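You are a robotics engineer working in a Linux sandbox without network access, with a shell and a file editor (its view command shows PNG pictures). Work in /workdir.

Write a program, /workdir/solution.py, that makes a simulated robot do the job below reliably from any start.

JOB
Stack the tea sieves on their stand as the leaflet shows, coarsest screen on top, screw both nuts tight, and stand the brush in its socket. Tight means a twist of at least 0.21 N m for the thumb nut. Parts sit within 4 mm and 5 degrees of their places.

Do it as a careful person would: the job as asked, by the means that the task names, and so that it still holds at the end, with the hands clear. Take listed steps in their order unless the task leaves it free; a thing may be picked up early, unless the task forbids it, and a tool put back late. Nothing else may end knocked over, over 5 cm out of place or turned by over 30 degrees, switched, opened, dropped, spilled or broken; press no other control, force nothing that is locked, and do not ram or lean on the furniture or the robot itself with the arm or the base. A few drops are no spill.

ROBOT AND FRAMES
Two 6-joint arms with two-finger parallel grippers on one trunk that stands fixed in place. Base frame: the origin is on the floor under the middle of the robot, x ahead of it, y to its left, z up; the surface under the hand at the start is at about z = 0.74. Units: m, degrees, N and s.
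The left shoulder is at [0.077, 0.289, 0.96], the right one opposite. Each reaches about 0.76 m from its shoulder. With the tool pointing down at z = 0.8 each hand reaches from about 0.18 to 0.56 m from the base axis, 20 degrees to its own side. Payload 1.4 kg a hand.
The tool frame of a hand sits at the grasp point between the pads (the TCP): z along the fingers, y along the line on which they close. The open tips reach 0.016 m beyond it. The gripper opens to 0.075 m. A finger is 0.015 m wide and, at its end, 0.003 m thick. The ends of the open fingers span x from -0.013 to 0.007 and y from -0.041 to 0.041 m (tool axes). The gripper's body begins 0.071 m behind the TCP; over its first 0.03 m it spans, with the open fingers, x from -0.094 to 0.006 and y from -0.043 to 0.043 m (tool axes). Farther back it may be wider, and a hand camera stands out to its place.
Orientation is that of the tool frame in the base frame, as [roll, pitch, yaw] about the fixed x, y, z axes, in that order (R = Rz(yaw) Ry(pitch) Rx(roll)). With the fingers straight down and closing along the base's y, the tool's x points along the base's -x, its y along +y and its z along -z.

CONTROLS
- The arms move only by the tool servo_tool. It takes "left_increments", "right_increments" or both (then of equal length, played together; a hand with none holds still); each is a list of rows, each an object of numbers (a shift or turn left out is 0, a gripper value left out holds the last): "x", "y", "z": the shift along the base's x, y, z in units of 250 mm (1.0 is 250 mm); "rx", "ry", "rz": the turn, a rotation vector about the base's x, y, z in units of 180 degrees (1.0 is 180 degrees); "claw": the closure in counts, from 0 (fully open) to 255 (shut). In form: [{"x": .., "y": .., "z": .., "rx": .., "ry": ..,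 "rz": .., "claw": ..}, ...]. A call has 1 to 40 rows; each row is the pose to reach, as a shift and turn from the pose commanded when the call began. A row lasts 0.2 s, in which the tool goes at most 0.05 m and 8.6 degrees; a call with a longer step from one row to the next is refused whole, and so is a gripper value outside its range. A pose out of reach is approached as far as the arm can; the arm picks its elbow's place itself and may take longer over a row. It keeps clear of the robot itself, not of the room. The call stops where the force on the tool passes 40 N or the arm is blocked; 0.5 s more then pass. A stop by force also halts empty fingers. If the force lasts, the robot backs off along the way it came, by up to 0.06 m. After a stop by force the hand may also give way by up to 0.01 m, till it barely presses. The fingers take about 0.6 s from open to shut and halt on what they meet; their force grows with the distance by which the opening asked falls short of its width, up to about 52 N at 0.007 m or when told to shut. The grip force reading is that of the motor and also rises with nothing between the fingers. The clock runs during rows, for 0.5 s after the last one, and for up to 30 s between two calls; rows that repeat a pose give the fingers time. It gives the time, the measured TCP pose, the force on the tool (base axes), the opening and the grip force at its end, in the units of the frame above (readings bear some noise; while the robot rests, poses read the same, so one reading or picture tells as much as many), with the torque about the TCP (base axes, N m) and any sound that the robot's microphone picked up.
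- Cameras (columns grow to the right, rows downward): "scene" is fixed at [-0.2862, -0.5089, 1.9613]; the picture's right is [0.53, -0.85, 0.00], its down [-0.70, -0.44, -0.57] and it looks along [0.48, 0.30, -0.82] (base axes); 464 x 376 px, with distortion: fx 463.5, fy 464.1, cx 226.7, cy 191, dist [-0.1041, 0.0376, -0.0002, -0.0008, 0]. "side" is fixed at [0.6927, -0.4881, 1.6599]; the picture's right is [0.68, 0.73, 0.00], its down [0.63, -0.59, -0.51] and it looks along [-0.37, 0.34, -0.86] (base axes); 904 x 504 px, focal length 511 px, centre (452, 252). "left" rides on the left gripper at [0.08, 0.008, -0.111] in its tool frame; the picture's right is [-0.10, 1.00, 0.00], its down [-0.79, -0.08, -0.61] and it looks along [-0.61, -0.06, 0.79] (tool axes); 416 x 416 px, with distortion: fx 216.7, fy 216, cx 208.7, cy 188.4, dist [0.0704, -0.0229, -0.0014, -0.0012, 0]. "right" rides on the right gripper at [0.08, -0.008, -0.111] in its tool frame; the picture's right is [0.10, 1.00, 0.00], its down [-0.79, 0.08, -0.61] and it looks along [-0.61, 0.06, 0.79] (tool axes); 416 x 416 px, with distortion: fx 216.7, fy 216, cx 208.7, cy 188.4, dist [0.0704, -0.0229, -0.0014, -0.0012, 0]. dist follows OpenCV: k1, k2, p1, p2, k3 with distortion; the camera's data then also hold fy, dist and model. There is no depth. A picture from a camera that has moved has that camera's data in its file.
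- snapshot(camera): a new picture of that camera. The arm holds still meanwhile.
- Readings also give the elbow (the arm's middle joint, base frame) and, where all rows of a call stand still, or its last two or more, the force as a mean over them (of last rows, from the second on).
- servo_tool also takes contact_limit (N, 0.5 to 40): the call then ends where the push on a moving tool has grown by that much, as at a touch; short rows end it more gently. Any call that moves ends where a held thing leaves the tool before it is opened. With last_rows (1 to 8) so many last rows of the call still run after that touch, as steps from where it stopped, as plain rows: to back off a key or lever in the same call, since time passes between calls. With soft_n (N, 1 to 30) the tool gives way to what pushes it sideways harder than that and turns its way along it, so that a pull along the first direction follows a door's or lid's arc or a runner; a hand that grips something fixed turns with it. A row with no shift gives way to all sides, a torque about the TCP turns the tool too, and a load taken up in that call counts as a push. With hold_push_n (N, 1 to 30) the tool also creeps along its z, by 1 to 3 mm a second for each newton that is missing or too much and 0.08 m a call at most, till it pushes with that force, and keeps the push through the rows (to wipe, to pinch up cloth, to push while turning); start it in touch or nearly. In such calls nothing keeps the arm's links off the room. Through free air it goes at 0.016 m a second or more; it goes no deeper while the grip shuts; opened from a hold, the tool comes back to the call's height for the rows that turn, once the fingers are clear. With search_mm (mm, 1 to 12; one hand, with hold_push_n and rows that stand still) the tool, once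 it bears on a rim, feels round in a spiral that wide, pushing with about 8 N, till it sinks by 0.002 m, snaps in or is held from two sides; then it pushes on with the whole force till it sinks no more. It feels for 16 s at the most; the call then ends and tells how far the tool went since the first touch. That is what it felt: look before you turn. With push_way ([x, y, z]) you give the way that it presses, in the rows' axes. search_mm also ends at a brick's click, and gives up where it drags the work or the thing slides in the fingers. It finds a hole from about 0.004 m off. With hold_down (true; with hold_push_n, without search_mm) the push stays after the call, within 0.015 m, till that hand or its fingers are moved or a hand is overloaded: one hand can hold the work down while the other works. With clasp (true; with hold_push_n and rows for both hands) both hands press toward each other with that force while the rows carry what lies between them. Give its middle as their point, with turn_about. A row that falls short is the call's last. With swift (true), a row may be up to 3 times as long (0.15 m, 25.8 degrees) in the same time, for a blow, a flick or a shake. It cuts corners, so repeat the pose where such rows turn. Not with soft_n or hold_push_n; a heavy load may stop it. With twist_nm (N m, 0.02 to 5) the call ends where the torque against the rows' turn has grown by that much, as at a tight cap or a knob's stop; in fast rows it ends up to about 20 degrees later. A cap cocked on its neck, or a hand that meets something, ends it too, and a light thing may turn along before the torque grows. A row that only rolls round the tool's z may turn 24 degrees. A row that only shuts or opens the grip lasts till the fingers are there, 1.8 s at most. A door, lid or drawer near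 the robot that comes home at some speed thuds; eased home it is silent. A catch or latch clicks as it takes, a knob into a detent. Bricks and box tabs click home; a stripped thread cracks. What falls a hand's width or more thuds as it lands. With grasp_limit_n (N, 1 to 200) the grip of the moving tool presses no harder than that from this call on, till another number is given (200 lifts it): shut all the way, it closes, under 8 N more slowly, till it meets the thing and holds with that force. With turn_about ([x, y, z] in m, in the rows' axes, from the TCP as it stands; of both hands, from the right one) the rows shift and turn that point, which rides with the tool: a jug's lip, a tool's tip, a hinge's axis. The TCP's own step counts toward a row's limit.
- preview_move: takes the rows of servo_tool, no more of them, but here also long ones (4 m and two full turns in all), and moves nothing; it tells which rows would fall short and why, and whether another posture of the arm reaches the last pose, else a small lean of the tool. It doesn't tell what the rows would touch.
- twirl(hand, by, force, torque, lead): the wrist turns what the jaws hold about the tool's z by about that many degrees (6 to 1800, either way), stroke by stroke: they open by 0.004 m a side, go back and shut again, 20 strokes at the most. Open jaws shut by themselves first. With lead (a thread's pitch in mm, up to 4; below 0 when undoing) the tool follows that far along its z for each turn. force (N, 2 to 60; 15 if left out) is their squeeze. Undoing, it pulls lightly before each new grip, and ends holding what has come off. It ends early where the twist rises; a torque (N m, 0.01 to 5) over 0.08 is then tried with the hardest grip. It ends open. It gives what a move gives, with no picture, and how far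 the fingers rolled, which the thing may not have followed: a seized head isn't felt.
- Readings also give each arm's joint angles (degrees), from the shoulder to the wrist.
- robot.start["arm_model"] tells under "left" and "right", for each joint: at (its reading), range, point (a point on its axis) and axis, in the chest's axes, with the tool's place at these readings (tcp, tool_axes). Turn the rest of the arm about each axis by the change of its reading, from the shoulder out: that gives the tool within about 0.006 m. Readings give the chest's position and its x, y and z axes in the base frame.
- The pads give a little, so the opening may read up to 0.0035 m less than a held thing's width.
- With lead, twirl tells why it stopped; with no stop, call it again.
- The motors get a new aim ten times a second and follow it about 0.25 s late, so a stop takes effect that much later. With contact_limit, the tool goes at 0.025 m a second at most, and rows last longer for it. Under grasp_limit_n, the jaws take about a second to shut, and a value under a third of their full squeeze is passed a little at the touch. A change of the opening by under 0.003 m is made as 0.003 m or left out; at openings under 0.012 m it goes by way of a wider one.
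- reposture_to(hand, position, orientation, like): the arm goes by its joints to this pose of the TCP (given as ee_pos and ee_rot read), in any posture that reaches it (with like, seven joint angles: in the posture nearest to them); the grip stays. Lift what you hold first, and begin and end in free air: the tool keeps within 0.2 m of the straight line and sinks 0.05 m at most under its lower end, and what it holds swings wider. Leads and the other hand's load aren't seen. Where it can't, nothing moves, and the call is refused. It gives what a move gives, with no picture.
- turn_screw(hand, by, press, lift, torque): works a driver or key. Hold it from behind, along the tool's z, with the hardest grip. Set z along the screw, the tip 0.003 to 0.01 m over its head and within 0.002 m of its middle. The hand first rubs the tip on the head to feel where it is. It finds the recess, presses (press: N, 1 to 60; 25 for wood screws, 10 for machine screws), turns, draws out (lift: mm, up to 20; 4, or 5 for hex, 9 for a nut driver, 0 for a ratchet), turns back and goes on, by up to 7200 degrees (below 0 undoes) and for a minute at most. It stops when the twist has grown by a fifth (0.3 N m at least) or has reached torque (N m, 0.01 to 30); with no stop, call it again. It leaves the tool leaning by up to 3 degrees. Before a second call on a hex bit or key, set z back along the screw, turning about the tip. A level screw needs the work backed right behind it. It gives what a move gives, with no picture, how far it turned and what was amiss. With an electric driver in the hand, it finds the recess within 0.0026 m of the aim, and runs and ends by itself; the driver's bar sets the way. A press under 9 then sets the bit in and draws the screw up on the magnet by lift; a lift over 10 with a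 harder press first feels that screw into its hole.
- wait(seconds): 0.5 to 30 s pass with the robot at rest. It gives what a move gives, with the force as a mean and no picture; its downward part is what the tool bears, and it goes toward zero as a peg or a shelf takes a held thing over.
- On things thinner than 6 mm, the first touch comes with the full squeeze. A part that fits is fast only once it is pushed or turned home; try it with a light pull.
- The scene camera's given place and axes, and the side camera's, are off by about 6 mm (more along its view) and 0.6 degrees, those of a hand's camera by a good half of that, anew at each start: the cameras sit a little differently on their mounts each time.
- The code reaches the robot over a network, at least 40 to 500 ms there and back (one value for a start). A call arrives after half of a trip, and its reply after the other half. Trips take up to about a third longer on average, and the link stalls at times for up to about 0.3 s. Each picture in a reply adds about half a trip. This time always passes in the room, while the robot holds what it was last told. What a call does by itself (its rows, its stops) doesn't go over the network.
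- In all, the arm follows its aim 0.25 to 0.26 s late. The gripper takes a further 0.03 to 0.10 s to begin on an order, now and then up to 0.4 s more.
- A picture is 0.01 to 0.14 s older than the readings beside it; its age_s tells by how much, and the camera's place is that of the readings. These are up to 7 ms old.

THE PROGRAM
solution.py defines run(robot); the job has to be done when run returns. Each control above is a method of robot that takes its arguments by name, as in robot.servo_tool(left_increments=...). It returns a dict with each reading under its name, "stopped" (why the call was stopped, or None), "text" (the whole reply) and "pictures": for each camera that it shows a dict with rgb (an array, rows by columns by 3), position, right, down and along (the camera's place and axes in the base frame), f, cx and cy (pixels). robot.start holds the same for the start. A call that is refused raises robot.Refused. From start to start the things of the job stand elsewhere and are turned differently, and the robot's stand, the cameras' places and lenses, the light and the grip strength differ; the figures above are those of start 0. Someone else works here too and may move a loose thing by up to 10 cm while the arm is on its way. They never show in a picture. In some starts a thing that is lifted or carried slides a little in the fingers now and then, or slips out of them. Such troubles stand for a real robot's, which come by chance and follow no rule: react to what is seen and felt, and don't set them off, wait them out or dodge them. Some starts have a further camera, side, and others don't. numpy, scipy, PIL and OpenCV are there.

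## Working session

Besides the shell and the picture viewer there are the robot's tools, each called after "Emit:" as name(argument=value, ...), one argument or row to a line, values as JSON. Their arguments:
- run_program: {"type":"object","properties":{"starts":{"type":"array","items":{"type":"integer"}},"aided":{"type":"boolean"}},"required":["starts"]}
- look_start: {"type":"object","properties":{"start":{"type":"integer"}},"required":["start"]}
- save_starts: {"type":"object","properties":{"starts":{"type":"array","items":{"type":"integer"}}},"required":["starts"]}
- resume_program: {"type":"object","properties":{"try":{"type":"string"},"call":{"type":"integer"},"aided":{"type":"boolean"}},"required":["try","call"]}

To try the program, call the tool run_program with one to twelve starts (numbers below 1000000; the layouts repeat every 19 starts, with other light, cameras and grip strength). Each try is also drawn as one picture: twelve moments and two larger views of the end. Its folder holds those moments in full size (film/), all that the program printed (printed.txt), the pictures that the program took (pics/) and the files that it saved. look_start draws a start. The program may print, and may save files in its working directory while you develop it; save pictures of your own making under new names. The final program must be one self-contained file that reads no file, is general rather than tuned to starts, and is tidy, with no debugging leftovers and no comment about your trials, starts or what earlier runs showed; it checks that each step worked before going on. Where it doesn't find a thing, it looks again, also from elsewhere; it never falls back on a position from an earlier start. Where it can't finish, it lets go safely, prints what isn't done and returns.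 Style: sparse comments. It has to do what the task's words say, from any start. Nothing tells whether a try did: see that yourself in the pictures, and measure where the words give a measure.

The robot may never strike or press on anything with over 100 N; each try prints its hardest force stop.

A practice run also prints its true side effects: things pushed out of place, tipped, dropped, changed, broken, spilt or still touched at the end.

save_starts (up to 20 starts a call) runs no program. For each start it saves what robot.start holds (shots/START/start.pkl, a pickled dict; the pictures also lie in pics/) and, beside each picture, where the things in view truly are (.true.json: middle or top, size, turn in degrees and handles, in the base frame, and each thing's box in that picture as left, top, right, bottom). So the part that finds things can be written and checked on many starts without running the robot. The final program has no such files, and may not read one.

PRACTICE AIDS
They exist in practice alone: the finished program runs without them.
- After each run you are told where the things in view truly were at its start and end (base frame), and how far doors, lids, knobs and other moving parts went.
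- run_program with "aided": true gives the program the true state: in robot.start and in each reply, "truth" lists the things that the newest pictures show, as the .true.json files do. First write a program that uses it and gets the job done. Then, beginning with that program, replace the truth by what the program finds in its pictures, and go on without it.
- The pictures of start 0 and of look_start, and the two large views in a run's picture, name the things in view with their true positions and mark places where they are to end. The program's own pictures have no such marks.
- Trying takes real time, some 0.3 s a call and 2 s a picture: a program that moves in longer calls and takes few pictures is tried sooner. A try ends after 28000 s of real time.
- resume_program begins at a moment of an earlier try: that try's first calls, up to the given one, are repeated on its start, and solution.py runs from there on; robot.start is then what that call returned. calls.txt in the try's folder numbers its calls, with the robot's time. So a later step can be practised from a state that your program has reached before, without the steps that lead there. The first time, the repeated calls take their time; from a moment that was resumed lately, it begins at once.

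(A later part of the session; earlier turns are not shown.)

```bash
cd /workdir && cat src/g_job.py
```

```text
# ---------------------------------------------------------------- grips and seats

PLATE, PITCH, SKIRT, LEDGE = 0.01, 0.034, 0.008, 0.011
RIMS = PLATE + 0.03 + PITCH * np.arange(4)
BAR_SEAT, NUT_SEAT, THREAD_TOP, STUD_TIP = 0.146, 0.156, 0.163, 0.17
SOCKET_FLOOR, SOCKET_TOP = 0.0105, 0.0343
TIP = np.array([0.001, 0.0, 0.016])
AZIMUTHS = np.radians(np.arange(0, 360, 6))
PICK_HEIGHTS = (0, 0.015, 0.04)
OVER = 0.02


class Grasp:
    """The tool's pose on an upright part, its tips depth below a point, and the width that it should then read."""

    def __init__(self, point, depth, tilt, width, liking=0.0):
        tip = np.array(point) - (0.4 * depth * np.tan(np.radians(22 - tilt)), 0, depth)
        self.pose = rigid(tip, pointing(0, tilt)) @ rigid(-TIP)
        self.width, self.opening, self.liking = width, width + 0.018, liking - abs(tilt - 20) / 40


def grasps(name):
    top, tilts = SHAPES[name].height, (5, 14, 22, 30, 36, 42, 47)
    if name in ("pan", "ring"):
        return [Grasp((0, side * 0.049, top), 0.017, tilt, 0.004) for tilt in tilts for side in (1, -1)]
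    if name.endswith("screen"):
        return [Grasp((0, 0, top), 0.014, tilt, 0.012) for tilt in tilts]
    if name == "lid":
        return [Grasp((0, 0, top), 0.017, tilt, 0.0152) for tilt in tilts]
    if name == "bar":
        return [Grasp((x, 0, top), 0.0085, tilt, 0.0375, -3 * abs(x)) for tilt in tilts for x in (-0.02, 0, 0.025)]
    if name == "nut":
        return [Grasp((0, 0, top), 0.011, tilt, 0.0288) for tilt in (-15, -5) + tilts + (54, 62)]
    return [Grasp((0, 0, z), 0.016, tilt, 0.0136, -10 * (z - 0.06) - 1.5 * (tilt < 0) + abs(tilt - 20) / 40)
            for tilt in (-52, -45, -38, -30, -20, -10, 20, 30, 42, 48, 54, 60) for z in (0.06, 0.07)]


class Seat:
    """Where a part belongs, on the stand or (without one) on the table, and how far above that it begins to enter."""

    def __init__(self, stand, local, entry=0.0, below=None):
        self.stand, self.local, self.entry, self.below = stand, local, entry, below

    def pose(self, play=0.0003):
        """The pose of the seated part: centred on the part below, and by some play nearer to the stand's axis."""
        T = self.stand.pose() @ self.local if self.stand else self.local
        if self.below is None:
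            return T
        off = apply(inverse(T), self.below.place()) * (1, 1, 0)
        return T @ rigid(off - unit(off) * min(np.linalg.norm(off), play))

    def heights(self, least=0.0):
        return np.linspace(least, self.entry + OVER, 3)

    def offset(self, thing):
        return inverse(self.pose()) @ thing.pose()

    def holds(self, thing):
        T = self.offset(thing)
        slope = np.hypot(T[2, 0], T[2, 1]) if thing.shape.round else abs(T[2, 0])
        high = T[2, 3] + thing.shape.radius * slope
        return not thing.lost and np.hypot(T[0, 3], T[1, 3]) < 0.004 and high < max(0.003, 0.25 * self.entry)


def turnings(thing):
    return rigid(R=turn(2, AZIMUTHS if thing.shape.round else np.array([0, np.pi])))


def resting(thing):
    """A thing's pose, set upright unless it clearly leans."""
    T = thing.pose()
    return T if tilt_of(T) > 6 else rigid(T[:3, 3], turn(2, yaw_of(T)))


def rolled(degrees):
    """A roll of the bar about its length, which its holes allow and which lets the arm reach farther."""
    return turned_about(np.eye(4), UP * 0.004, turn(0, np.radians(degrees)))


def release_height(thing, seat, roll):
    """The bar is let go just over its seat, where the fingertips stay clear of the lid."""
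    return 0.0 if thing.shape.round or not seat.stand else 0.004 + 0.0007 * abs(roll)


def nearest_turning(thing, base, grip, near):
    """The tool's pose that has the thing at base, with the bearing nearest to that of the pose near."""
    T = base @ grip
    if thing.shape.round:
        M = base[:3, :3].T @ near[:3, :3] @ grip[:3, :3].T
        return base @ rigid(R=turn(2, np.arctan2(M[1, 0] - M[0, 1], M[0, 0] + M[1, 1]))) @ grip
    return T if T[:3, 1] @ near[:3, 1] > 0 else base @ rigid(R=turn(2, np.pi)) @ grip


# ---------------------------------------------------------------- looking for things

VIEWS = (((0.38, 0.12, 1.0), -35, 15), ((0.3, 0.12, 0.98), 0, 0), ((0.37, 0.36, 1.0), 5, 12),
         ((0.25, 0.14, 0.97), -70, 0), ((0.25, 0.33, 1.0), -10, 3), ((0.46, 0.22, 0.98), -15, 25))
PARK = ((0.28, 0.42, 1.0), -10, 10)
SIGHT = np.array([-0.38, 0.0, 0.925])
TABLE_SPOTS = np.array([(x, y, TABLE) for x in (0.28, 0.48) for y in (-0.45, -0.27, -0.09, 0.09, 0.27, 0.45)])


def view_pose(hand, view):
    p, azimuth, tilt = view
    return rigid(np.multiply(p, (1, SIDE[hand.name], 1)), pointing(azimuth * SIDE[hand.name], tilt))


class Lookout:
    """Both hands, as the bearers of their cameras."""

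    def __init__(self, robot):
        self.world = World(robot.start)
        self.hands = [Hand(robot, self.world, name) for name in HANDS]
        self.stand, self.stand_checked = self.world.stand, False

    def survey(self):
        for view, hand in itertools.product(VIEWS, self.hands):
            hand.follow([view_pose(hand, view)])
            self.world.discover(hand.look())
            if all(thing.known for thing in self.world.things):
                return
        for thing in self.world.things[::-1]:
            if not thing.known:
                self.find(thing)

    def park(self, hand):
        if np.linalg.norm(hand.miss(view_pose(hand, PARK))) > 0.03:
            hand.travel(view_pose(hand, PARK))

    def make_way_for(self, hand):
        for other in self.hands:
            if other is not hand:
                self.park(other)

    def viewpoints(self, point, distance, count):
        """Hands and poses from which a camera sees a point, the nearest first and then from other sides."""
        R = np.array([pointing(azimuth, tilt) for azimuth in range(-120, 121, 20) for tilt in (0, 15, 30, 45)])
        views = []
        for hand in self.hands:
            room = hand.room(OPEN)
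            poses = rigid(point - R @ (distance * SIGHT + hand.tool.mount[:3, 3]), R)
            sight = np.c_[np.linspace(0, 0.7 * distance, 12)[:, None] * SIGHT + hand.tool.mount[:3, 3], np.zeros(12)]
            poses = poses[(room.ease(poses) > 5) & (room.gap(poses) > 0.025)]
            for T, clear in zip(poses, room.gaps(poses, sight).min(1)):
                effort = np.linalg.norm(hand.miss(T)) + 0.1 * np.linalg.norm(rotvec(T @ inverse(hand.pose())))
                views.append([effort - 15 * min(clear, 0.02), hand, T])
        for _ in range(min(count, len(views))):
            _, hand, T = views.pop(int(np.argmin([view[0] for view in views])))
            yield hand, T
            for view in views:
                view[0] += 2 * np.exp(-np.linalg.norm(rotvec(view[2] @ inverse(T))) ** 2)

    def look_from(self, hand, T):
        self.make_way_for(hand)
        opening = None if hand.load else OPEN
        route = hand.route(T, opening)
        if route:
            hand.travel(T, opening, route)
            self.world.discover(hand.look())

    def find(self, thing):
        """Looks for a lost thing around its last place, and then all over the table."""
        last = thing.place() if thing.known else np.array([0.4, 0.0, TABLE])
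        spots = sorted(TABLE_SPOTS, key=lambda spot: np.linalg.norm(spot - last))
        near = 0.33 if thing.shape.radius > 0.04 else 0.22
        for point, distance, count in [(last, near, 3)] + [(spot, 0.33, 1) for spot in spots] + [(last, 0.26, 6)]:
            for hand, T in self.viewpoints(point, distance, count) if thing.lost else ():
                self.look_from(hand, T)
                if not thing.lost:
                    return
        if thing.lost:
            raise Trouble("the %s can't be found" % thing.name)

    def sight(self, hand, thing):
        """Makes sure of a thing, as far as the hand's camera can see it."""
        for _ in range(2):
            picture = hand.look()
            if thing.seen or not thing.match or thing.match.count < 12:
                return
        thing.lost = True
        self.world.discover(picture)
        raise Trouble("the %s is not where it was" % thing.name)

    def sight_stand(self, hand):
        """Makes sure of the stand or of what it bears; in doubt, steps back for a better look."""
        family = [thing for thing in self.world.things if self.stand in (thing, thing.parent)]
        for _ in range(2):
            hand.look()
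            if any(thing.seen for thing in family) or not any(thing.match and thing.match.count > 25 for thing in family):
                return
        if not self.stand_checked:
            before, back = self.stand.pose(), inverse(self.stand.pose()) @ hand.pose()
            self.stand.lost = True
            hand.rise(0.03)
            self.find(self.stand)
            if np.abs(self.stand.pose() - before)[:3].dot((0.1, 0.1, 0, 1)).max() > 0.012:
                raise Trouble("the stand has been moved")
            self.stand_checked = True
            self.make_way_for(hand)
            hand.travel(raised(self.stand.pose() @ back, 0.02))
            hand.look()


# ---------------------------------------------------------------- picking and placing

class Fitter(Lookout):
    def __init__(self, robot):
        super().__init__(robot)
        self.homes = {}

    def options(self, hand, thing, base, grip, opening, heights):
        """Tool poses that have the thing at base, and what each is worth."""
        poses = base @ turnings(thing) @ grip
        without = () if np.allclose(base[:3, 3], thing.place()) else (thing,)
        worth = Room(self.world, hand.name, opening, without=without).worth(
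            poses, heights, apply(inverse(grip), UP * min(thing.shape.height, 0.04)))
        facing = unit(-poses[:, :2, 0]) @ unit(base[:2, 3] - arm_base(hand.name)[:2])
        return poses, np.where(worth > 0, 3 - 0.25 / (np.abs(worth) + 0.1) + 0.2 * facing, -9)

    def seatings(self, hand, thing, seat, grip, opening):
        """Worth, tool pose and roll of the ways to seat a thing, the best first."""
        ways = []
        for roll in (0, 3, -3, 6, -6, 9, -9, 12, -12) if seat.stand and not thing.shape.round else (0,):
            heights = seat.heights(release_height(thing, seat, roll))
            poses, worth = self.options(hand, thing, seat.pose() @ rolled(roll), grip, opening, heights)
            ways += [(w - 0.6 * (roll / 12) ** 2 - abs(roll) / 40, T, roll) for w, T in zip(worth, poses) if w > 0]
        return sorted(ways, key=lambda way: -way[0])

    def plans(self, thing, start, seat):
        """Worth, hand, grasp and picking pose of the ways to take a thing from start to its seat, the best first."""
        plans = []
        for hand, grasp in itertools.product(self.hands, grasps(thing.name)):
            picks, worth = self.options(hand, thing, start, grasp.pose, grasp.opening, PICK_HEIGHTS)
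            for placing, _, _ in self.seatings(hand, thing, seat, grasp.pose, grasp.opening)[:1] if worth.max() > 0 else ():
                plans.append((0.7 * worth.max() + placing + grasp.liking, hand, grasp, picks[worth.argmax()]))
        return sorted(plans, key=lambda plan: -plan[0])

    def free_places(self, thing):
        """Places on the trays that this thing or a large one has left."""
        others = [other for other in self.world.parts if other is not thing and other.parent is None]
        return [Seat(None, home) for owner, home in self.homes.items()
                if (owner is thing or owner.shape.round and thing.shape.round and owner.shape.radius > 0.04)
                and not any(other.shape.round and np.linalg.norm((other.place() - home[:3, 3])[:2])
                            < other.shape.radius + thing.shape.radius + 0.01 for other in others)]

    def relay(self, thing, seat):
        """Sets a thing down where it can be taken on to its seat."""
        legs = []
        for place in self.free_places(thing):
            second = self.plans(thing, place.pose(), seat)
            first = second and self.plans(thing, resting(thing), place)
            if first:
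                legs.append((min(first[0][0], second[0][0]), first[0], place))
        if not legs:
            raise Trouble("the %s is out of reach" % thing.name)
        _, (_, hand, grasp, near), place = max(legs, key=lambda leg: leg[0])
        self.pick(hand, thing, grasp, near)
        self.put_down(hand, place)

    def pick(self, hand, thing, grasp, near):
        def target(height):
            return raised(nearest_turning(thing, resting(thing), grasp.pose, near), height)

        self.make_way_for(hand)
        for _ in range(2):
            hand.travel(target(0.04), grasp.opening)
            self.sight(hand, thing)
            if np.linalg.norm(hand.miss(target(0.04))[:2]) < 0.009:
                break
        hand.lower(target(0.02), 0.003, 2)
        self.sight(hand, thing)
        hand.lower(target(0), 0.0015)
        if hand.miss(target(0))[2] < -0.005:
            raise Trouble("the fingers didn't get round the %s" % thing.name)
        self.homes.setdefault(thing, resting(thing))
        hand.take(thing, grasp)
        hand.rise(0.035)
        hand.look()

    def carry(self, hand, seat):
        """Brings the load over a seat; gives the roll with which it is to enter."""
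        thing = hand.load
        for _, T, roll in self.seatings(hand, thing, seat, inverse(thing.local), hand.grasp.opening)[:6]:
            over = raised(T, seat.entry + OVER)
            route = hand.route(over)
            if route:
                hand.travel(over, route=route)
                return roll
        raise Trouble("no way to carry the %s" % thing.name)

    def put_down(self, hand, place):
        thing = hand.load
        self.carry(hand, place)
        for height in (0.008, 0):
            hand.look()
            hand.lower(raised(nearest_turning(thing, place.pose(), inverse(thing.local), hand.pose()), height), 0.003, 2)
        hand.let_go()
        hand.rise(0.04)
        hand.look()

    def peep(self, hand):
        """Looks past the load from both sides, as it hides its seat from straight above."""
        over, room = hand.pose(), hand.room()
        for side in (1, -1):
            aside = shifted(over, side * unit(over[:3, 1] * (1, 1, 0)) * (0.02 + min(hand.load.shape.radius, 0.02)))
            way = between(over, aside)
            if room.ease(way).min() > 1 and room.gap(way).min() > min(0.006, room.gap(over[None])[0] - 0.001):
                hand.follow([aside])
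                self.sight_stand(hand)
        hand.follow([over])

    def insert(self, hand, seat, roll):
        """Sets the load lightly on its seat's mouth and draws it across till it drops in."""
        thing, near = hand.load, hand.pose()
        stacked, entered = thing.shape.round and thing.shape.radius > 0.04, min(0.0035, seat.entry - 0.002)
        last = release_height(thing, seat, roll)

        def target(height, off=0.0, play=0.0003):
            base = seat.pose(play) @ rolled(roll)
            return shifted(nearest_turning(thing, base, inverse(thing.local), near), off + UP * height)

        def depth():
            return seat.entry + hand.miss(target(0))[2]

        def aside():
            return np.linalg.norm(hand.miss(target(0))[:2])

        for attempt in range(12):
            way = turn(2, yaw_of(near) + 2.4 * (attempt - 1))[:, 0]
            off = -0.002 * way * (attempt > 0)
            if attempt % 4 == 0 and (attempt or not stacked):
                self.peep(hand)
            self.sight_stand(hand)
            if aside() > 0.008 or depth() > -0.008:
                hand.follow([target(seat.entry + OVER)])
            hand.lower(target(seat.entry + 0.011, off), 0.002, 2)
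            hand.look()
            hand.lower(target(seat.entry + 0.004, off), 0.0007, 4)
            if aside() > 0.0025 + 0.002 * (attempt > 0):
                continue
            hand.nudge(UP * min(depth() - 0.008, -0.003))
            self.note("touch", hand, seat)
            if depth() < entered:
                pressed, before = hand.aim, hand.pose()
                hand.nudge(0.009 * (way if attempt else unit(hand.miss(target(0)) * (1, 1, 0))) - 0.001 * UP, 0.002)
                self.note("drag", hand, seat)
                hand.nudge((pressed - hand.aim + 0.7 * (hand.pose() - before))[:3, 3] * (1, 1, 0) - 0.002 * UP)
                self.note("back", hand, seat)
            if depth() > entered:
                for _ in range(2):
                    miss = hand.miss(target(last, play=0.001)) * (stacked, stacked, 1)
                    if np.hypot(miss[0], miss[1]) > 0.001 or miss[2] < -0.001:
                        hand.nudge(np.clip(miss, (-0.003, -0.003, -1), (0.003, 0.003, 0)), 0.004)
                        self.note("down", hand, seat)
                if depth() > seat.entry - last - min(0.45 * seat.entry, 0.005) and aside() < 0.005:
                    return
            hand.follow([raised(hand.pose(), max(depth(), 0) + 0.01), target(seat.entry + OVER)])
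        raise Trouble("the %s doesn't go into its place" % thing.name)

    def note(self, *a):
        pass

    def inspect(self, hand, thing, seat):
        """Sees whether a thing that was let go sits in its seat, from other sides too if it doesn't seem to."""
        self.settle(thing, seat, spread((1, 1, 1.2), 0.8))
        hand.look()
        for hand, T in self.viewpoints(thing.place() + UP * thing.shape.height, 0.2, 3):
            if thing.seen and seat.holds(thing):
                break
            self.look_from(hand, T)
        thing.lost = not thing.seen

    def settle(self, thing, seat, covariance):
        off = np.clip(seat.offset(thing)[:3, 3] * (1, 1, 0), -0.0012, 0.0012)
        yaw = np.pi * (not thing.shape.round and seat.offset(thing)[0, 0] < 0)
        thing.hang(self.stand, inverse(self.stand.pose()) @ seat.pose() @ rigid(off, turn(2, yaw)), covariance)

    def recover(self):
        """Gets both hands empty and clear of the parts."""
        for hand in self.hands:
            if hand.room().gap(hand.pose()[None])[0] < 0.02:
                hand.rise(0.04)
            if hand.load:
                hand.look()
                thing = hand.load
                places = [place for place in self.free_places(thing)
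                          if self.seatings(hand, thing, place, inverse(thing.local), hand.grasp.opening)]
                self.put_down(hand, places[-1] if places else Seat(None, self.homes[thing]))

    def persist(self, step, *arguments):
        """Tries a step again after trouble."""
        for left in range(7, -1, -1):
            self.stand_checked = False
            try:
                if left < 7:
                    self.recover()
                return step(*arguments)
            except Trouble as trouble:
                if not left or "can't be found" in str(trouble):
                    raise
                print("Trying again, as", trouble)

    def install(self, thing, seat):
        self.find(self.stand)
        self.find(thing)
        if not seat.holds(thing):
            if not self.plans(thing, resting(thing), seat):
                self.relay(thing, seat)
            for _, hand, grasp, near in self.plans(thing, resting(thing), seat)[:1]:
                self.pick(hand, thing, grasp, near)
                self.insert(hand, seat, self.carry(hand, seat))
                hand.let_go()
                hand.rise(0.04)
                self.inspect(hand, thing, seat)
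        if not seat.holds(thing):
            raise Trouble("the %s doesn't sit right" % thing.name)
        self.settle(thing, seat, spread((0.7, 0.7, 0.4), 0.3))


# ---------------------------------------------------------------- screwing a nut down

SEATED, MOST_TURNS = 2160, 10
LOOSE, FIRM = 0.044, 0.0245
# Twists in N m: what the joints' friction adds to a reading, the least that will do, and what is aimed at.
DRAG, TIGHT, SNUG = 0.12, 0.27, 0.34


class Screwing:
    """Strokes of one hand about a stud's axis, with the tool tilted so that the arm can reach."""

    def __init__(self, fitter, nut, seat):
        self.fitter, self.nut, self.seat = fitter, nut, seat
        self.hand = self.grasp = None
        self.turned = self.low = self.high = 0.0

    def plan(self):
        """Chooses the hand and the tilt that allow the longest stroke."""
        best, bearings = -np.inf, np.radians(np.arange(0, 360, 4))
        for hand, grasp in itertools.product(self.fitter.hands, grasps("nut")):
            poses = self.seat.pose() @ rigid(R=turn(2, bearings)) @ grasp.pose
            room = Room(self.fitter.world, hand.name, LOOSE, without=(self.nut,))
            worth = room.worth(poses, (NUT_SEAT - THREAD_TOP, 0, 0.012), apply(inverse(grasp.pose), UP * 0.016))
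            for span in re.finditer("1{5,}", "".join("01"[int(w > 0.2)] for w in np.tile(worth, 2))):
                middle, half = 2 * (span.start() + span.end() - 1), min(2 * (len(span.group()) - 1), 60)
                value = half + 15 * grasp.liking - 25 * grasp.liking ** 2 - 20 * np.linalg.norm(hand.miss(poses[0]))
                if value > best:
                    best, self.hand, self.grasp, self.low, self.high = value, hand, grasp, middle - half, middle + half
        if best == -np.inf:
            raise Trouble("no hand can turn the nut")

    def place(self):
        sunk = min(self.turned / SEATED, 1) * (THREAD_TOP - NUT_SEAT)
        return raised(self.seat.local, -sunk)

    def pose(self, bearing, dz=0.0):
        return self.fitter.stand.pose() @ self.place() @ rigid(UP * dz, turn(2, np.radians(bearing))) @ self.grasp.pose

    def bearing(self):
        middle = (self.low + self.high) / 2
        return middle + np.degrees(wrap(yaw_of(self.hand.pose() @ inverse(self.pose(middle)))))

    def swing(self, to, opening, dz=0.0, **options):
        """Sets the opening and turns to a bearing."""
        start = self.bearing()
        way = np.linspace(start, to, int(abs(to - start) / 8.2) + 2)[1:]
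        return self.hand.play([self.hand.aim] + [self.hand.command(self.pose(b, dz)) for b in way], opening, **options)

    def torque(self):
        return self.hand.torque_about(self.seat.pose()[:3, 3])

    def look(self):
        self.nut.hang(self.fitter.stand, self.place(), spread((0.3, 0.3, 2), 0.5))
        self.fitter.sight_stand(self.hand)

    def work(self):
        if not self.seat.holds(self.nut):
            self.fitter.find(self.nut)
            self.turned *= self.seat.holds(self.nut)
        self.fitter.install(self.nut, self.seat)
        self.plan()
        hand, middle = self.hand, (self.low + self.high) / 2
        self.fitter.make_way_for(hand)
        hand.travel(self.pose(middle, 0.025), LOOSE)
        self.look()
        hand.grip(LOOSE)
        hand.lower(self.pose(middle), 0.002)
        strokes = itertools.count()
        while not (self.turned >= SEATED and self.tighten()):
            if self.turned > 360 * MOST_TURNS:
                self.turned = 0.0
                raise Trouble("the nut doesn't come tight")
            if not self.stroke(next(strokes) % 4 == 0) and self.turned < SEATED and self.tighten():
                break
        self.turned = SEATED
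        hand.rise(0.03)
        self.look()

    def stroke(self, looking):
        """One stroke with a light grip; tells whether the nut ran free."""
        if not self.swing(self.high, LOOSE):
            raise Trouble("the %s hand was stopped at the nut" % self.hand.name)
        if looking:
            self.look()
        free = self.swing(self.low, FIRM, -0.003 if self.turned < 720 else -0.001, twist_nm=0.18)
        self.note("stroke")
        self.check_grip()
        self.turned += self.high - self.bearing()
        return free

    def check_grip(self):
        if abs(self.hand.tool.opening - self.grasp.width) > 0.002:
            self.hand.grip(LOOSE)
            self.nut.lost = True
            raise Trouble("the fingers lost the nut")

    def wring(self):
        """Turns in small steps with the hardest grip; gives the highest twist that held for two steps."""
        hand, bearing = self.hand, min((self.low + self.high) / 2 + 20, self.high)
        self.swing(bearing, LOOSE)
        self.look()
        hand.lower(self.pose(bearing), 0.0012, 2)
        hand.grip(0)
        self.check_grip()
        twists, best, end = [0.0], 0.0, max(bearing - 45, self.low)
        while bearing > end and best < SNUG and twists[-1] > max(twists) - 0.2 and (len(twists) < 6 or best > 0.08):
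            step = 3 if max(twists) > 0.08 or len(twists) < 3 else 6
            bearing, self.turned = bearing - step, self.turned + step
            hand.play([hand.command(self.pose(bearing))] * 2)
            twists.append(self.torque() - DRAG)
            best = max(best, min(twists[-2:]))
            self.note("wring")
        hand.grip(LOOSE)
        return best

    def tighten(self):
        """Tells whether the nut has withstood more than the twist asked for, in grip after grip."""
        held = []
        while len(held) < 8:
            held.append(self.wring())
            if held[-1] < 0.1:
                return False
            if len(held) >= 2 and min(held[-2:]) >= SNUG or len(held) >= 3 and min(held[-3:]) >= TIGHT:
                return True
        return False

    def note(self, what):
        pass


# ---------------------------------------------------------------- the job

def steps(fitter):
    """What is to be done, in order: a description, a method and its arguments."""
    stand, pan, *rings, fine, medium, coarse, lid, bar, nut, other_nut, brush = fitter.world.parts

    def placing(thing, z, entry, at=(0, 0), below=None):
        return "place the " + thing.name, fitter.install, thing, Seat(stand, rigid((*at, z)), entry, below)

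    todo = [placing(pan, PLATE, 0.0045)]
    for rim_height, below, ring, sieve in zip(RIMS, [pan, *rings], rings, (fine, medium, coarse)):
        todo.append(placing(ring, rim_height - SKIRT, SKIRT, below=below))
        todo.append(placing(sieve, rim_height - SKIRT + LEDGE, ring.shape.height - LEDGE, below=ring))
    todo.append(placing(lid, RIMS[3] - SKIRT, SKIRT, below=rings[2]))
    todo.append(placing(bar, BAR_SEAT, STUD_TIP - BAR_SEAT))
    for thing, stud in zip((nut, other_nut), STUDS):
        seat = Seat(stand, rigid((*stud, THREAD_TOP)), STUD_TIP - THREAD_TOP)
        todo.append(("put a nut on and screw it tight", Screwing(fitter, thing, seat).work))
    todo.append(("make sure that the first nut is still tight", todo[-2][1]))
    todo.append(placing(brush, SOCKET_FLOOR, SOCKET_TOP - SOCKET_FLOOR, SOCKET))
    return todo


def withdraw(fitter):
    """Sets down what is held and takes both hands out of the way."""
    for step in [fitter.recover] * 2 + [lambda hand=hand: fitter.park(hand) for hand in fitter.hands]:
        try:
            step()
        except Trouble as trouble:
            print("While withdrawing,", trouble)


def run(robot):
    fitter = Fitter(robot)
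    todo = steps(fitter)
    try:
        fitter.survey()
        while todo:
            fitter.persist(*todo[0][1:])
            todo.pop(0)
        print("Done: the sieves are stacked, both nuts are tight and the brush stands in its socket.")
    except (Trouble, robot.Refused) as trouble:
        print("Stopped, as %s. Not done: %s." % (trouble, "; ".join(step[0] for step in todo)))
    withdraw(fitter)
```

```bash
cd /workdir && cat src/d_world.py src/e_plan.py
```

```text
# ---------------------------------------------------------------- what is known of the arms and the parts

PARTS = ("stand", "pan", "ring", "ring", "ring", "fine screen", "medium screen", "coarse screen", "lid", "bar",
         "nut", "nut", "brush")
FIRST_SHAPE = {"bar": "bar on blocks"}
SHAPE_ERROR = spread(0.15, 0.1)
DRIFT = spread(0.7, 0.2)
JOLT = spread(4, 4)
SLIP = spread((5, 0.7, 5), (2, 10, 2))


class Frame:
    """A pose that hangs on a parent's, with six slots in the world's Kalman filter."""

    def __init__(self, world, parent=None, local=np.eye(4), covariance=spread(0, 0)):
        self.world, self.slots = world, world.allot(self, 6)
        self.hang(parent, local, covariance)

    def hang(self, parent, local, covariance):
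        self.parent, self.local = parent, local
        self.world.P[self.slots], self.world.P[:, self.slots] = 0, 0
        self.doubt(covariance)

    def doubt(self, covariance):
        self.world.P[self.slots, self.slots] += covariance

    def pose(self):
        return self.parent.pose() @ self.local if self.parent else self.local

    def place(self):
        return self.pose()[:3, 3]

    def jacobian(self):
        J = self.parent.jacobian() if self.parent else np.zeros((6, len(self.world.P)))
        J[:, self.slots] += adjoint(self.pose())
        return J

    def absorb(self, change):
        self.local = self.local @ twist(change)


class Linkage:
    """The true tool pose for a reading: joint offsets, the mount's shift and tilt, and sag."""

    def __init__(self, world, hand, reading):
        self.world, self.hand, self.slots = world, hand, world.allot(self, 15)
        self.errors = np.r_[np.zeros(9), np.radians([0, -0.65, 0, 0.25, 0, 0.3])]
        deviation = np.r_[np.radians([0.6] * 3 + [2.8] * 3), 0.01, 0.005, 0.005, np.radians([0.4] * 3 + [0.25] * 3)]
        world.P[self.slots, self.slots] = np.diag(deviation ** 2)
        self.q = joints(hand, reading)

    def bends(self, q, e):
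        upper, fore, last = np.sin([q[..., 1], q[..., 1] + q[..., 2] - ELBOW_BEND, q[..., 1:4].sum(-1)])
        sag = e[..., 12:] * np.stack([upper + 0.7 * fore, fore, last], -1)
        return e[..., :6] + sag @ np.eye(6)[1:4]

    def mount(self, e):
        base = rigid(arm_base(self.hand))
        return base @ twist(e[..., 6:12]) @ inverse(base)

    def pose(self, e=None):
        e = self.errors if e is None else e
        return self.mount(e) @ forward(self.hand, self.q + self.bends(self.q, e))

    def joints_for(self, T):
        q = joints(self.hand, inverse(self.mount(self.errors)) @ T)
        return q - self.bends(q - self.errors[:6], self.errors)

    def jacobian(self):
        J = np.zeros((6, len(self.world.P)))
        J[:, self.slots] = untwist(self.pose(self.errors + 1e-5 * np.eye(15)) @ inverse(self.pose())).T / 1e-5
        return J

    def absorb(self, change):
        self.errors = self.errors + change


class Tool(Frame):
    def __init__(self, world, hand, start):
        self.hand, self.reading, self.opening = hand, read_pose(start, hand), start[hand + "_grip_width"]
        super().__init__(world, Linkage(world, hand, self.reading), np.eye(4), DRIFT)
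        self.mount = inverse(self.reading) @ camera_pose(start["pictures"][hand])
        self.camera = Frame(world, self, self.mount, spread((3, 3, 4), 0.35))
        self.fingers = Thing(world, "fingers", open_fingers(), self)
        self.finger_looks = 0

    def read(self, reading):
        """Takes a new reading; the part of the error that no model explains fades with the way gone."""
        step = untwist(inverse(self.reading) @ reading)
        self.reading, self.parent.q = reading, joints(self.hand, reading)
        keep = np.exp(-np.linalg.norm(step[:3]) / 0.06 - np.linalg.norm(step[3:]) / 0.3)
        self.local = twist(keep * untwist(self.local))
        self.world.P[self.slots] *= keep
        self.world.P[:, self.slots] *= keep
        self.doubt((1 - keep ** 2) * DRIFT)

    def joints_for(self, T):
        return self.parent.joints_for(T @ inverse(self.local))


class Thing(Frame):
    def __init__(self, world, name, shape, parent=None):
        super().__init__(world, parent)
        self.name, self.shape = name, shape
        self.known = self.seen = self.missed = False
        self.lost, self.match = True, None

    def move_to(self, parent, covariance):
        self.hang(parent, inverse(parent.pose()) @ self.pose() if parent else self.pose(), covariance)

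    def held(self):
        return isinstance(self.parent, Tool)

    def in_own_axes(self, covariance):
        """Carries the covariance of a twist over from the parent's frame."""
        G = adjoint(inverse(self.local))
        return G @ covariance @ G.T


class World:
    def __init__(self, start):
        self.P, self.owners = np.zeros((0, 0)), []
        self.tools = {hand: Tool(self, hand, start) for hand in HANDS}
        self.things = [Thing(self, name, SHAPES[FIRST_SHAPE.get(name, name)]) for name in (*PARTS, "tray")]
        *self.parts, self.tray = self.things
        self.stand, self.back = self.things[0], 0.0
        self.plinth = Thing(self, "plinth", Shape(0.5, 0.86, [], [PLINTH]))

    def allot(self, owner, size):
        self.P = np.pad(self.P, (0, size))
        self.owners.append(owner)
        return slice(len(self.P) - size, len(self.P))

    def known(self):
        return [thing for thing in self.things if thing.known]

    def picture(self, hand, shot):
        tool, picture = self.tools[hand], Picture(shot)
        tool.read(camera_pose(shot) @ inverse(tool.mount))
        picture.tool = tool
        if tool.opening > OPEN - 0.002 and tool.finger_looks < 3:
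            tool.finger_looks += 1
            self.fuse(picture, tool.fingers, self.compare(picture, tool.fingers))
        to_camera = inverse(tool.camera.local)
        for side in (1, -1):
            for rows in (FINGER[:3], FINGER[2:]):
                picture.blind(apply(to_camera, [(x, side * (tool.opening / 2 + y), z) for z, back, thick in rows
                                                for x in (back, FINGER_FRONT) for y in (0, thick)]), 3)
        picture.clear[int(picture.project(apply(to_camera, [-0.094, 0, -0.046]))[1]):] = 0
        return picture

    def marks(self, picture, thing, T):
        """The marks of a thing that the camera can see if it lies at T in the camera's frame."""
        eye = inverse(T)[:3, 3]
        marks = thing.shape.outline(eye, MARK_SPACING * np.linalg.norm(eye) / picture.focal[0])
        marks = marks[picture.shows(apply(T, marks[:, :3]))]
        if thing is picture.tool.fingers:
            return marks
        marks = marks[~thing.shape.hides(eye, marks[:, :3], -0.0004)]
        camera = picture.tool.camera.pose()
        for other in self.known() + [self.plinth]:
            if other is not thing and not (other.lost and other.known) and len(marks):
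                back = inverse(other.pose()) @ camera
                marks = marks[~other.shape.hides(back[:3, 3], apply(back @ T, marks[:, :3]), 0.001)]
        return marks

    def relation(self, picture, thing):
        camera, T = picture.tool.camera, thing.pose()
        return inverse(camera.pose()) @ T, adjoint(inverse(T)) @ (thing.jacobian() - camera.jacobian())

    def expected(self, picture, thing):
        T, H = self.relation(picture, thing)
        return T, H @ self.P @ H.T + SHAPE_ERROR

    def compare(self, picture, thing, more=0.0):
        T, covariance = self.expected(picture, thing)
        return Match(picture, T, covariance + more, lambda T: self.marks(picture, thing, T))

    def share_shown(self, picture, thing):
        """The share of a thing's outline that is in the picture and not behind something else."""
        T = self.relation(picture, thing)[0]
        eye = inverse(T)[:3, 3]
        if T[2, 3] < 0 or np.linalg.norm(eye) > 0.5:
            return 0.0
        whole = thing.shape.outline(eye, MARK_SPACING * np.linalg.norm(eye) / picture.focal[0])
        return len(self.marks(picture, thing, T)) / max(1, np.sum(~thing.shape.hides(eye, whole[:, :3], -0.0004)))

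    def fuse(self, picture, thing, match):
        """An iterated Kalman update with a match."""
        if match.count == 0:
            return
        done = np.zeros(len(self.P))
        for _ in range(3):
            T, H = self.relation(picture, thing)
            shared = self.P @ H.T
            gain = shared @ np.linalg.inv(np.eye(6) + match.information @ (H @ shared + SHAPE_ERROR))
            change = gain @ (match.pull - match.information @ (untwist(inverse(match.expected) @ T) - H @ done))
            for owner in self.owners:
                owner.absorb((change - done)[owner.slots])
            small, done = np.abs(change - done).max() < 0.002, change
            if small:
                break
        self.P = self.P - gain @ match.information @ shared.T
        self.P = (self.P + self.P.T) / 2

    def track(self, picture):
        """Fits all known things in the picture, the stand first, and notes which are not where they were."""
        shown = {thing: self.share_shown(picture, thing) for thing in self.known()}
        for thing in self.things:
            thing.seen, thing.missed, thing.match = False, False, None
        for thing in sorted(shown, key=lambda thing: -shown[thing] * thing.shape.radius):
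            if shown[thing] < 0.12:
                continue
            match = self.compare(picture, thing)
            if match.count and (match.quality < 0.65 or match.surprise > 25) and shown[thing] > 0.3:
                jolt = thing.in_own_axes(SLIP) if thing.held() else JOLT
                jolted = self.compare(picture, thing, jolt)
                if (jolted.quality > max(match.quality + 0.17 * (match.surprise < 25) - 0.02, 0.7)
                        and jolted.likeness > 0.6 * thing.shape.sure):
                    match = jolted
                    if match.chi_square(self.expected(picture, thing)[1]) > 20:
                        thing.doubt(jolt)
                    match.surprise = 0
            thing.match = match
            thing.seen = match.quality > 0.6 and match.surprise < 30 and match.likeness > 0.4 * thing.shape.sure
            thing.missed = not thing.seen and shown[thing] > 0.6 and match.count >= 15
            if thing.lost:
                thing.seen = thing.seen and match.quality > 0.75 and shown[thing] > 0.5
            if thing.seen:
                thing.lost = False
                self.fuse(picture, thing, match)

    def discover(self, picture):
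        """Looks over the whole picture for the things that are lost."""
        absent = set()
        for thing in sorted(self.things, key=lambda thing: (thing.name == "brush", thing is self.tray, thing.name == "pan")):
            if thing.lost and thing.shape not in absent and (self.stand.known or thing is self.stand):
                if not self.recognise(picture, thing):
                    absent.add(thing.shape)

    def recognise(self, picture, thing):
        shape, before = thing.shape, (thing.parent, thing.local)
        wide = 4 if shape.round else 12
        covariance = spread((wide, wide, 3 if thing.known else 0.7), (0.3, 0.3, 0 if shape.round else 5))
        if thing.name == "brush":
            covariance, parent = spread((0.7, 0.7, 0.5), (2, 2, 0)), self.tray
            poses = [rigid((*HOLDER, TRAY_FLOOR))] * self.tray.known
        else:
            parent, poses = None, [T @ rigid(R=turn(2, yaw)) for T in self.candidates(picture, thing)
                                   for yaw in ((0, np.pi) if thing in (self.stand, self.tray) else (0,))]
            if thing.known and thing in (self.stand, self.tray):
                poses = [T for T in poses if T[:3, 0] @ thing.pose()[:3, 0] > 0]
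        found = []
        for T in poses:
            thing.hang(parent, T, covariance)
            match = self.compare(picture, thing)
            thing.hang(parent, T @ twist(match.twist), covariance)
            if self.convinces(picture, thing, match):
                found.append((match.likeness + match.quality, T, match))
        if not found:
            if thing.known or not parent:
                thing.hang(*before, covariance)
            thing.known = thing.known or bool(parent and poses)
            return False
        _, T, thing.match = max(found, key=lambda entry: entry[0])
        thing.hang(parent, T, covariance + (parent is None) * spread((100, 100, 0), (0, 0, 0 if shape.round else 30)))
        self.fuse(picture, thing, thing.match)
        self.back = max(self.back, thing.place()[0] + 0.1)
        thing.known, thing.seen, thing.lost = True, True, False
        return True

    def convinces(self, picture, thing, match):
        """Whether a match is good enough to find a lost thing by; less is asked where it was to be expected."""
        asked = 0.7 if thing.parent or thing.known and thing is self.stand else 1
        if match.quality < 0.85 or match.likeness < asked * thing.shape.sure or match.count < asked * 15:
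            return False
        telling = match.hits[np.isin(match.edges, thing.shape.telling) | thing.known]
        return (len(telling) >= 7 and telling.mean() > 0.6 and self.share_shown(picture, thing) > asked * 0.5
                and self.vacant(thing, thing.place()[None])[0] and not self.is_ring(picture, thing))

    def vacant(self, thing, p):
        """Whether points on the table are clear of the other parts."""
        clear = np.ones(len(p), bool)
        for other in self.parts:
            if other.parent is None and not other.lost and thing is not self.tray:
                local = apply(inverse(other.pose()), p + UP * 0.005)
                clear &= (np.hypot(local[:, 0], local[:, 1]) > other.shape.radius if other.shape.round
                          else other.shape.solids[0].distance(local) > 0.005)
        return clear

    def is_ring(self, picture, thing):
        """Whether what looks like the pan shows a ring's ledge."""
        if thing.name != "pan":
            return False
        shape, thing.shape = thing.shape, SHAPES["ring"]
        match = self.compare(picture, thing, spread((10, 10, 0), 0))
        thing.shape = shape
        return match.quality > 0.85 and match.likeness > SHAPES["ring"].sure

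    def candidates(self, picture, thing):
        """The likeliest upright poses for a thing on the table."""
        shape, camera, centre = thing.shape, picture.tool.camera.pose(), picture.tool.place()
        grid = np.arange(-0.3, 0.3, 0.003 if shape.radius < 0.02 else 0.005 if shape.round else 0.007)
        p = np.stack(np.meshgrid(centre[0] + grid, centre[1] + grid, TABLE + shape.rest), -1).reshape(-1, 3)
        local = apply(inverse(camera), p + UP * min(shape.height, 0.03))
        p = p[(picture.shows(local) | (thing is self.tray)) & (np.linalg.norm(local, axis=1) < 0.5) & self.vacant(thing, p)]
        if len(p) == 0:
            return []
        away = p - camera[:3, 3]
        if shape.round:
            eye = np.array([-np.median(np.hypot(away[:, 0], away[:, 1])), 0, -away[0, 2]])
            marks = shape.outline(eye, 0.003)
            marks = marks[~shape.hides(eye, marks[:, :3], -0.0004)]
            yaw = np.arctan2(away[:, 1], away[:, 0])
        else:
            marks = Shape(0, 0, [Line(e.a, e.b, e.out, e.colour) for e in shape.edges[:4]], []).outline(UP, 0.005)
            p, yaw = np.repeat(p, 3, 0), RANDOM.uniform(0, np.pi, 3 * len(p))
        marks, x = thinned(marks[marks[:, 10] > 0], 48), np.c_[p, yaw]
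        for blur, keep, jitter in ((2.5 if shape.round else 5, 150, 0.003), (2.5, 60, 0.002), (1.5, 40, 0.001), (1, 40, 0)):
            score = np.concatenate([picture.likeness(inverse(camera) @ rigid(part[:, :3], turn(2, part[:, 3])), marks, blur)
                                    for part in np.array_split(x, len(x) // 4000 + 1)])
            order, chosen = np.argsort(-score)[:3000], []
            while len(order) and len(chosen) < 6:
                near = np.linalg.norm(x[order, :2] - x[order[0], :2], axis=1) < min(shape.radius, 0.04)
                chosen.append(order[near][:keep // 6])
                order = order[~near]
            best = [rigid(x[i[0], :3], turn(2, x[i[0], 3])) for i in chosen[:4] if score[i[0]] > 0.3 * shape.sure]
            x = np.repeat(x[np.concatenate(chosen)], 12, 0)
            x = x + RANDOM.standard_normal(x.shape) * jitter * (1, 1, 0, 0 if shape.round else 1.5 / shape.radius)
        return best


# ---------------------------------------------------------------- room for the hands

def hand_balls(opening):
    """Balls (x, y, z, radius) that fill the fingers, the gripper's body, the wrist and the camera."""
    balls = []
    for z, back, r, n in ((0.0145, -0.004, 0.0017, 2), (0.009, -0.01, 0.002, 3), (0.003, -0.016, 0.0022, 4),
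                          (-0.004, -0.022, 0.0027, 5), (-0.012, -0.028, 0.0035, 5), (-0.021, -0.035, 0.005, 5),
                          (-0.032, -0.048, 0.007, 5), (-0.044, -0.08, 0.01, 5)):
        balls += [(x, s * (opening / 2 + r), z, r) for x in np.linspace(back + r, FINGER_FRONT - r, n) for s in (1, -1)]
    root = max(opening / 2 + 0.01, 0.031)
    balls += [(x, y, -0.06, 0.014) for x in np.linspace(-0.083, -0.005, 5) for y in (root, -root)]
    balls += [(x, 0, -0.06, 0.014) for x in (-0.083, -0.063)]
    balls += [(x, y, -0.086, 0.018) for x in np.linspace(-0.079, -0.009, 4) for y in (-0.028, 0, 0.028)]
    balls += [(-0.044, 0, z, r) for z, r in ((-0.125, 0.036), (-0.166, 0.055), (-0.21, 0.06))]
    balls += [(x, 0, -0.123, 0.01) for x in (0.0, 0.02, 0.04, 0.06)]
    balls += [(0.086, y, -0.12, 0.016) for y in (0.008, -0.008)]
    return np.array(balls)


def load_balls(thing, grip):
    """Balls that fill a held thing, in the tool's frame; grip is the thing's pose there."""
    balls = np.concatenate([solid.balls() for solid in thing.shape.solids if solid.balls().size])
    return np.c_[apply(grip, balls[:, :3]), balls[:, 3]]


def placed(poses, balls):
    return balls[:, :3] @ np.swapaxes(poses[:, :3, :3], 1, 2) + poses[:, None, :3, 3]


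class Room:
    """Where a hand can be: joint limits and the gaps to the table, the parts and what stands behind them."""

    def __init__(self, world, hand, opening, load=None, without=()):
        self.tool, self.balls = world.tools[hand], hand_balls(opening)
        self.bulky = self.balls[self.balls[:, 3] > 0.008]
        if load is not None:
            self.balls = np.r_[self.balls, load]
        self.things = [(inverse(thing.pose()), thing.shape) for thing in world.known()
                       if thing not in without and not thing.held()]
        self.back, self.middle = world.back, world.stand.place()[1]

    def ease(self, poses):
        """Degrees to the nearest joint limit, or millimetres to where the arm thinks that it meets the robot."""
        q = self.tool.joints_for(poses)
        margins = np.degrees(np.minimum(q - JOINT_LOW, JOINT_HIGH - q))
        margins[:, 2] *= np.minimum(np.abs(margins[:, 2]) / 64, 1) ** 1.6
        ease = margins.min(1)
        near = (ease > -5) & (poses[:, 0, 3] < 0.35)
        p = placed(forward(self.tool.hand, q[near]), self.bulky)
        gap = np.min([solid.distance(p) for solid in (PLINTH, *ARM_FEET)], 0) - self.bulky[:, 3]
        ease[near] = np.minimum(ease[near], 1000 * gap.min(1))
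        return ease

    def gaps(self, poses, balls=None):
        """The gap around each ball at each pose, up to 0.03."""
        balls = self.balls if balls is None else balls
        p = placed(poses, balls)
        floor = TABLE + np.where(balls[:, 3] > 0.008, 0.012, 0.002)
        leaflet = self.back + 0.3 * (p[..., 2] - TABLE) + 0.6 * np.maximum(p[..., 1] - self.middle, 0)
        gap = np.minimum(p[..., 2] - floor, leaflet - p[..., 0])
        near = p[..., 0] < 0.24
        gap[near] = np.minimum(gap[near], PLINTH.distance(p[near]) + 0.004)
        for to_thing, shape in self.things:
            local, reach = apply(to_thing, p), balls[:, 3] + 0.03
            near = (local[..., 2] < shape.height + reach) & (np.hypot(local[..., 0], local[..., 1]) < shape.radius + reach)
            if near.any():
                gap[near] = np.minimum(gap[near], np.min([s.distance(local[near]) for s in shape.solids], 0))
        return np.minimum(gap - balls[:, 3], 0.03)

    def gap(self, poses):
        return self.gaps(poses).min(1)

    def route(self, start, goal, margin=0.015):
        """Poses to pass from start to goal, joined by free straight ways, or None."""
        ends = np.array([start, goal])
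        end_gap, least_ease = self.gap(ends), min(3.0, self.ease(ends).min() - 0.5)

        def free(poses):
            away = np.linalg.norm(poses[:, None, :3, 3] - ends[:, :3, 3], axis=-1)
            need = np.minimum((end_gap - 0.002 + 0.08 * np.maximum(away - 0.03, 0)).min(1), margin)
            ok = self.ease(poses) > least_ease
            ok[ok] = self.gap(poses[ok]) > need[ok]
            return ok

        def joined(A, B):
            way = between(A, B, 0.008)
            return free(way[::-5]).all() and free(way).all()

        if joined(start, goal):
            return [goal]
        nodes, halfway = [], forward(self.tool.hand, joints(self.tool.hand, ends).mean(0))
        turned_far = np.linalg.norm(rotvec(start @ inverse(goal))) > 1.5
        for end, other in (ends, ends[::-1]):
            home = unit((arm_base(self.tool.hand) - end[:3, 3]) * (1, 1, 0))
            tipped = Rotation.from_rotvec(np.cross(UP, home) * 0.25).as_matrix() @ end[:3, :3]
            shifts = [np.zeros(3)] + [turn(2, a) @ home * d for a in np.radians([0, 30, -30, 60, -60, 95, -95])
                                      for d in (0.06, 0.13)]
            for up, shift, R in itertools.product((0, 0.02, 0.05, 0.09, 0.14, 0.19), shifts,
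                                                  (end[:3, :3], (halfway if turned_far else other)[:3, :3], tipped)):
                nodes.append(rigid(end[:3, 3] + up * UP + shift, R))
        nodes = np.array(nodes)
        nodes = np.r_[ends, nodes[free(nodes)]]
        angle = np.arccos(np.clip((np.einsum("aij,bij->ab", nodes[:, :3, :3], nodes[:, :3, :3]) - 1) / 2, -1, 1))
        length = np.linalg.norm(nodes[:, None, :3, 3] - nodes[:, :3, 3], axis=-1) + 0.1 * angle
        cramped = 1 + 60 * (0.03 - self.gap(nodes))
        cost = np.where(angle < 2.4, length * (cramped[:, None] + cramped) / 2 + 0.04, np.inf)
        checked = set()
        for _ in range(400):
            before = dijkstra(cost, indices=1, return_predecessors=True)[1]
            if before[0] < 0:
                return None
            path = [0]
            while path[-1] != 1:
                path.append(before[path[-1]])
            for a, b in zip(path, path[1:]):
                if (a, b) not in checked:
                    if not joined(nodes[a], nodes[b]):
                        # Ways much like a blocked one are tried later.
                        alike = np.exp(-(length[a][:, None] + length[b]) / 0.06)
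                        cost += 0.1 * (alike + alike.T)
                        cost[a, b] = cost[b, a] = np.inf
                        break
                    checked.add((a, b))
            else:
                return list(nodes[path[1:]])
        return None

    def worth(self, poses, heights, watched):
        """How comfortable it is to come straight down to each pose, with a point of the tool's frame in clear sight.

        Below 0 it can't be done."""
        worth = np.minimum(np.min([(self.ease(raised(poses, h)) - 1) / full for h, full in zip(heights, (12, 12, 4))], 0), 1)
        bulk = np.clip((-self.balls[:, 2] - 0.02) / 0.035, 0, 1)
        for h in heights:
            ok = worth > 0
            room = (self.gaps(raised(poses[ok], h)) - 0.0005 - 0.0035 * bulk) / (0.002 + 0.02 * bulk)
            worth[ok] = np.minimum(worth[ok], room.min(1))
        sight = np.linspace(self.tool.camera.local[:3, 3], watched, 9)[:-3]
        ok = worth > 0
        worth[ok] *= 0.4 + 20 * np.maximum(self.gaps(raised(poses[ok], heights[1]), np.c_[sight, np.zeros(6)]).min(1), 0)
        return worth
```

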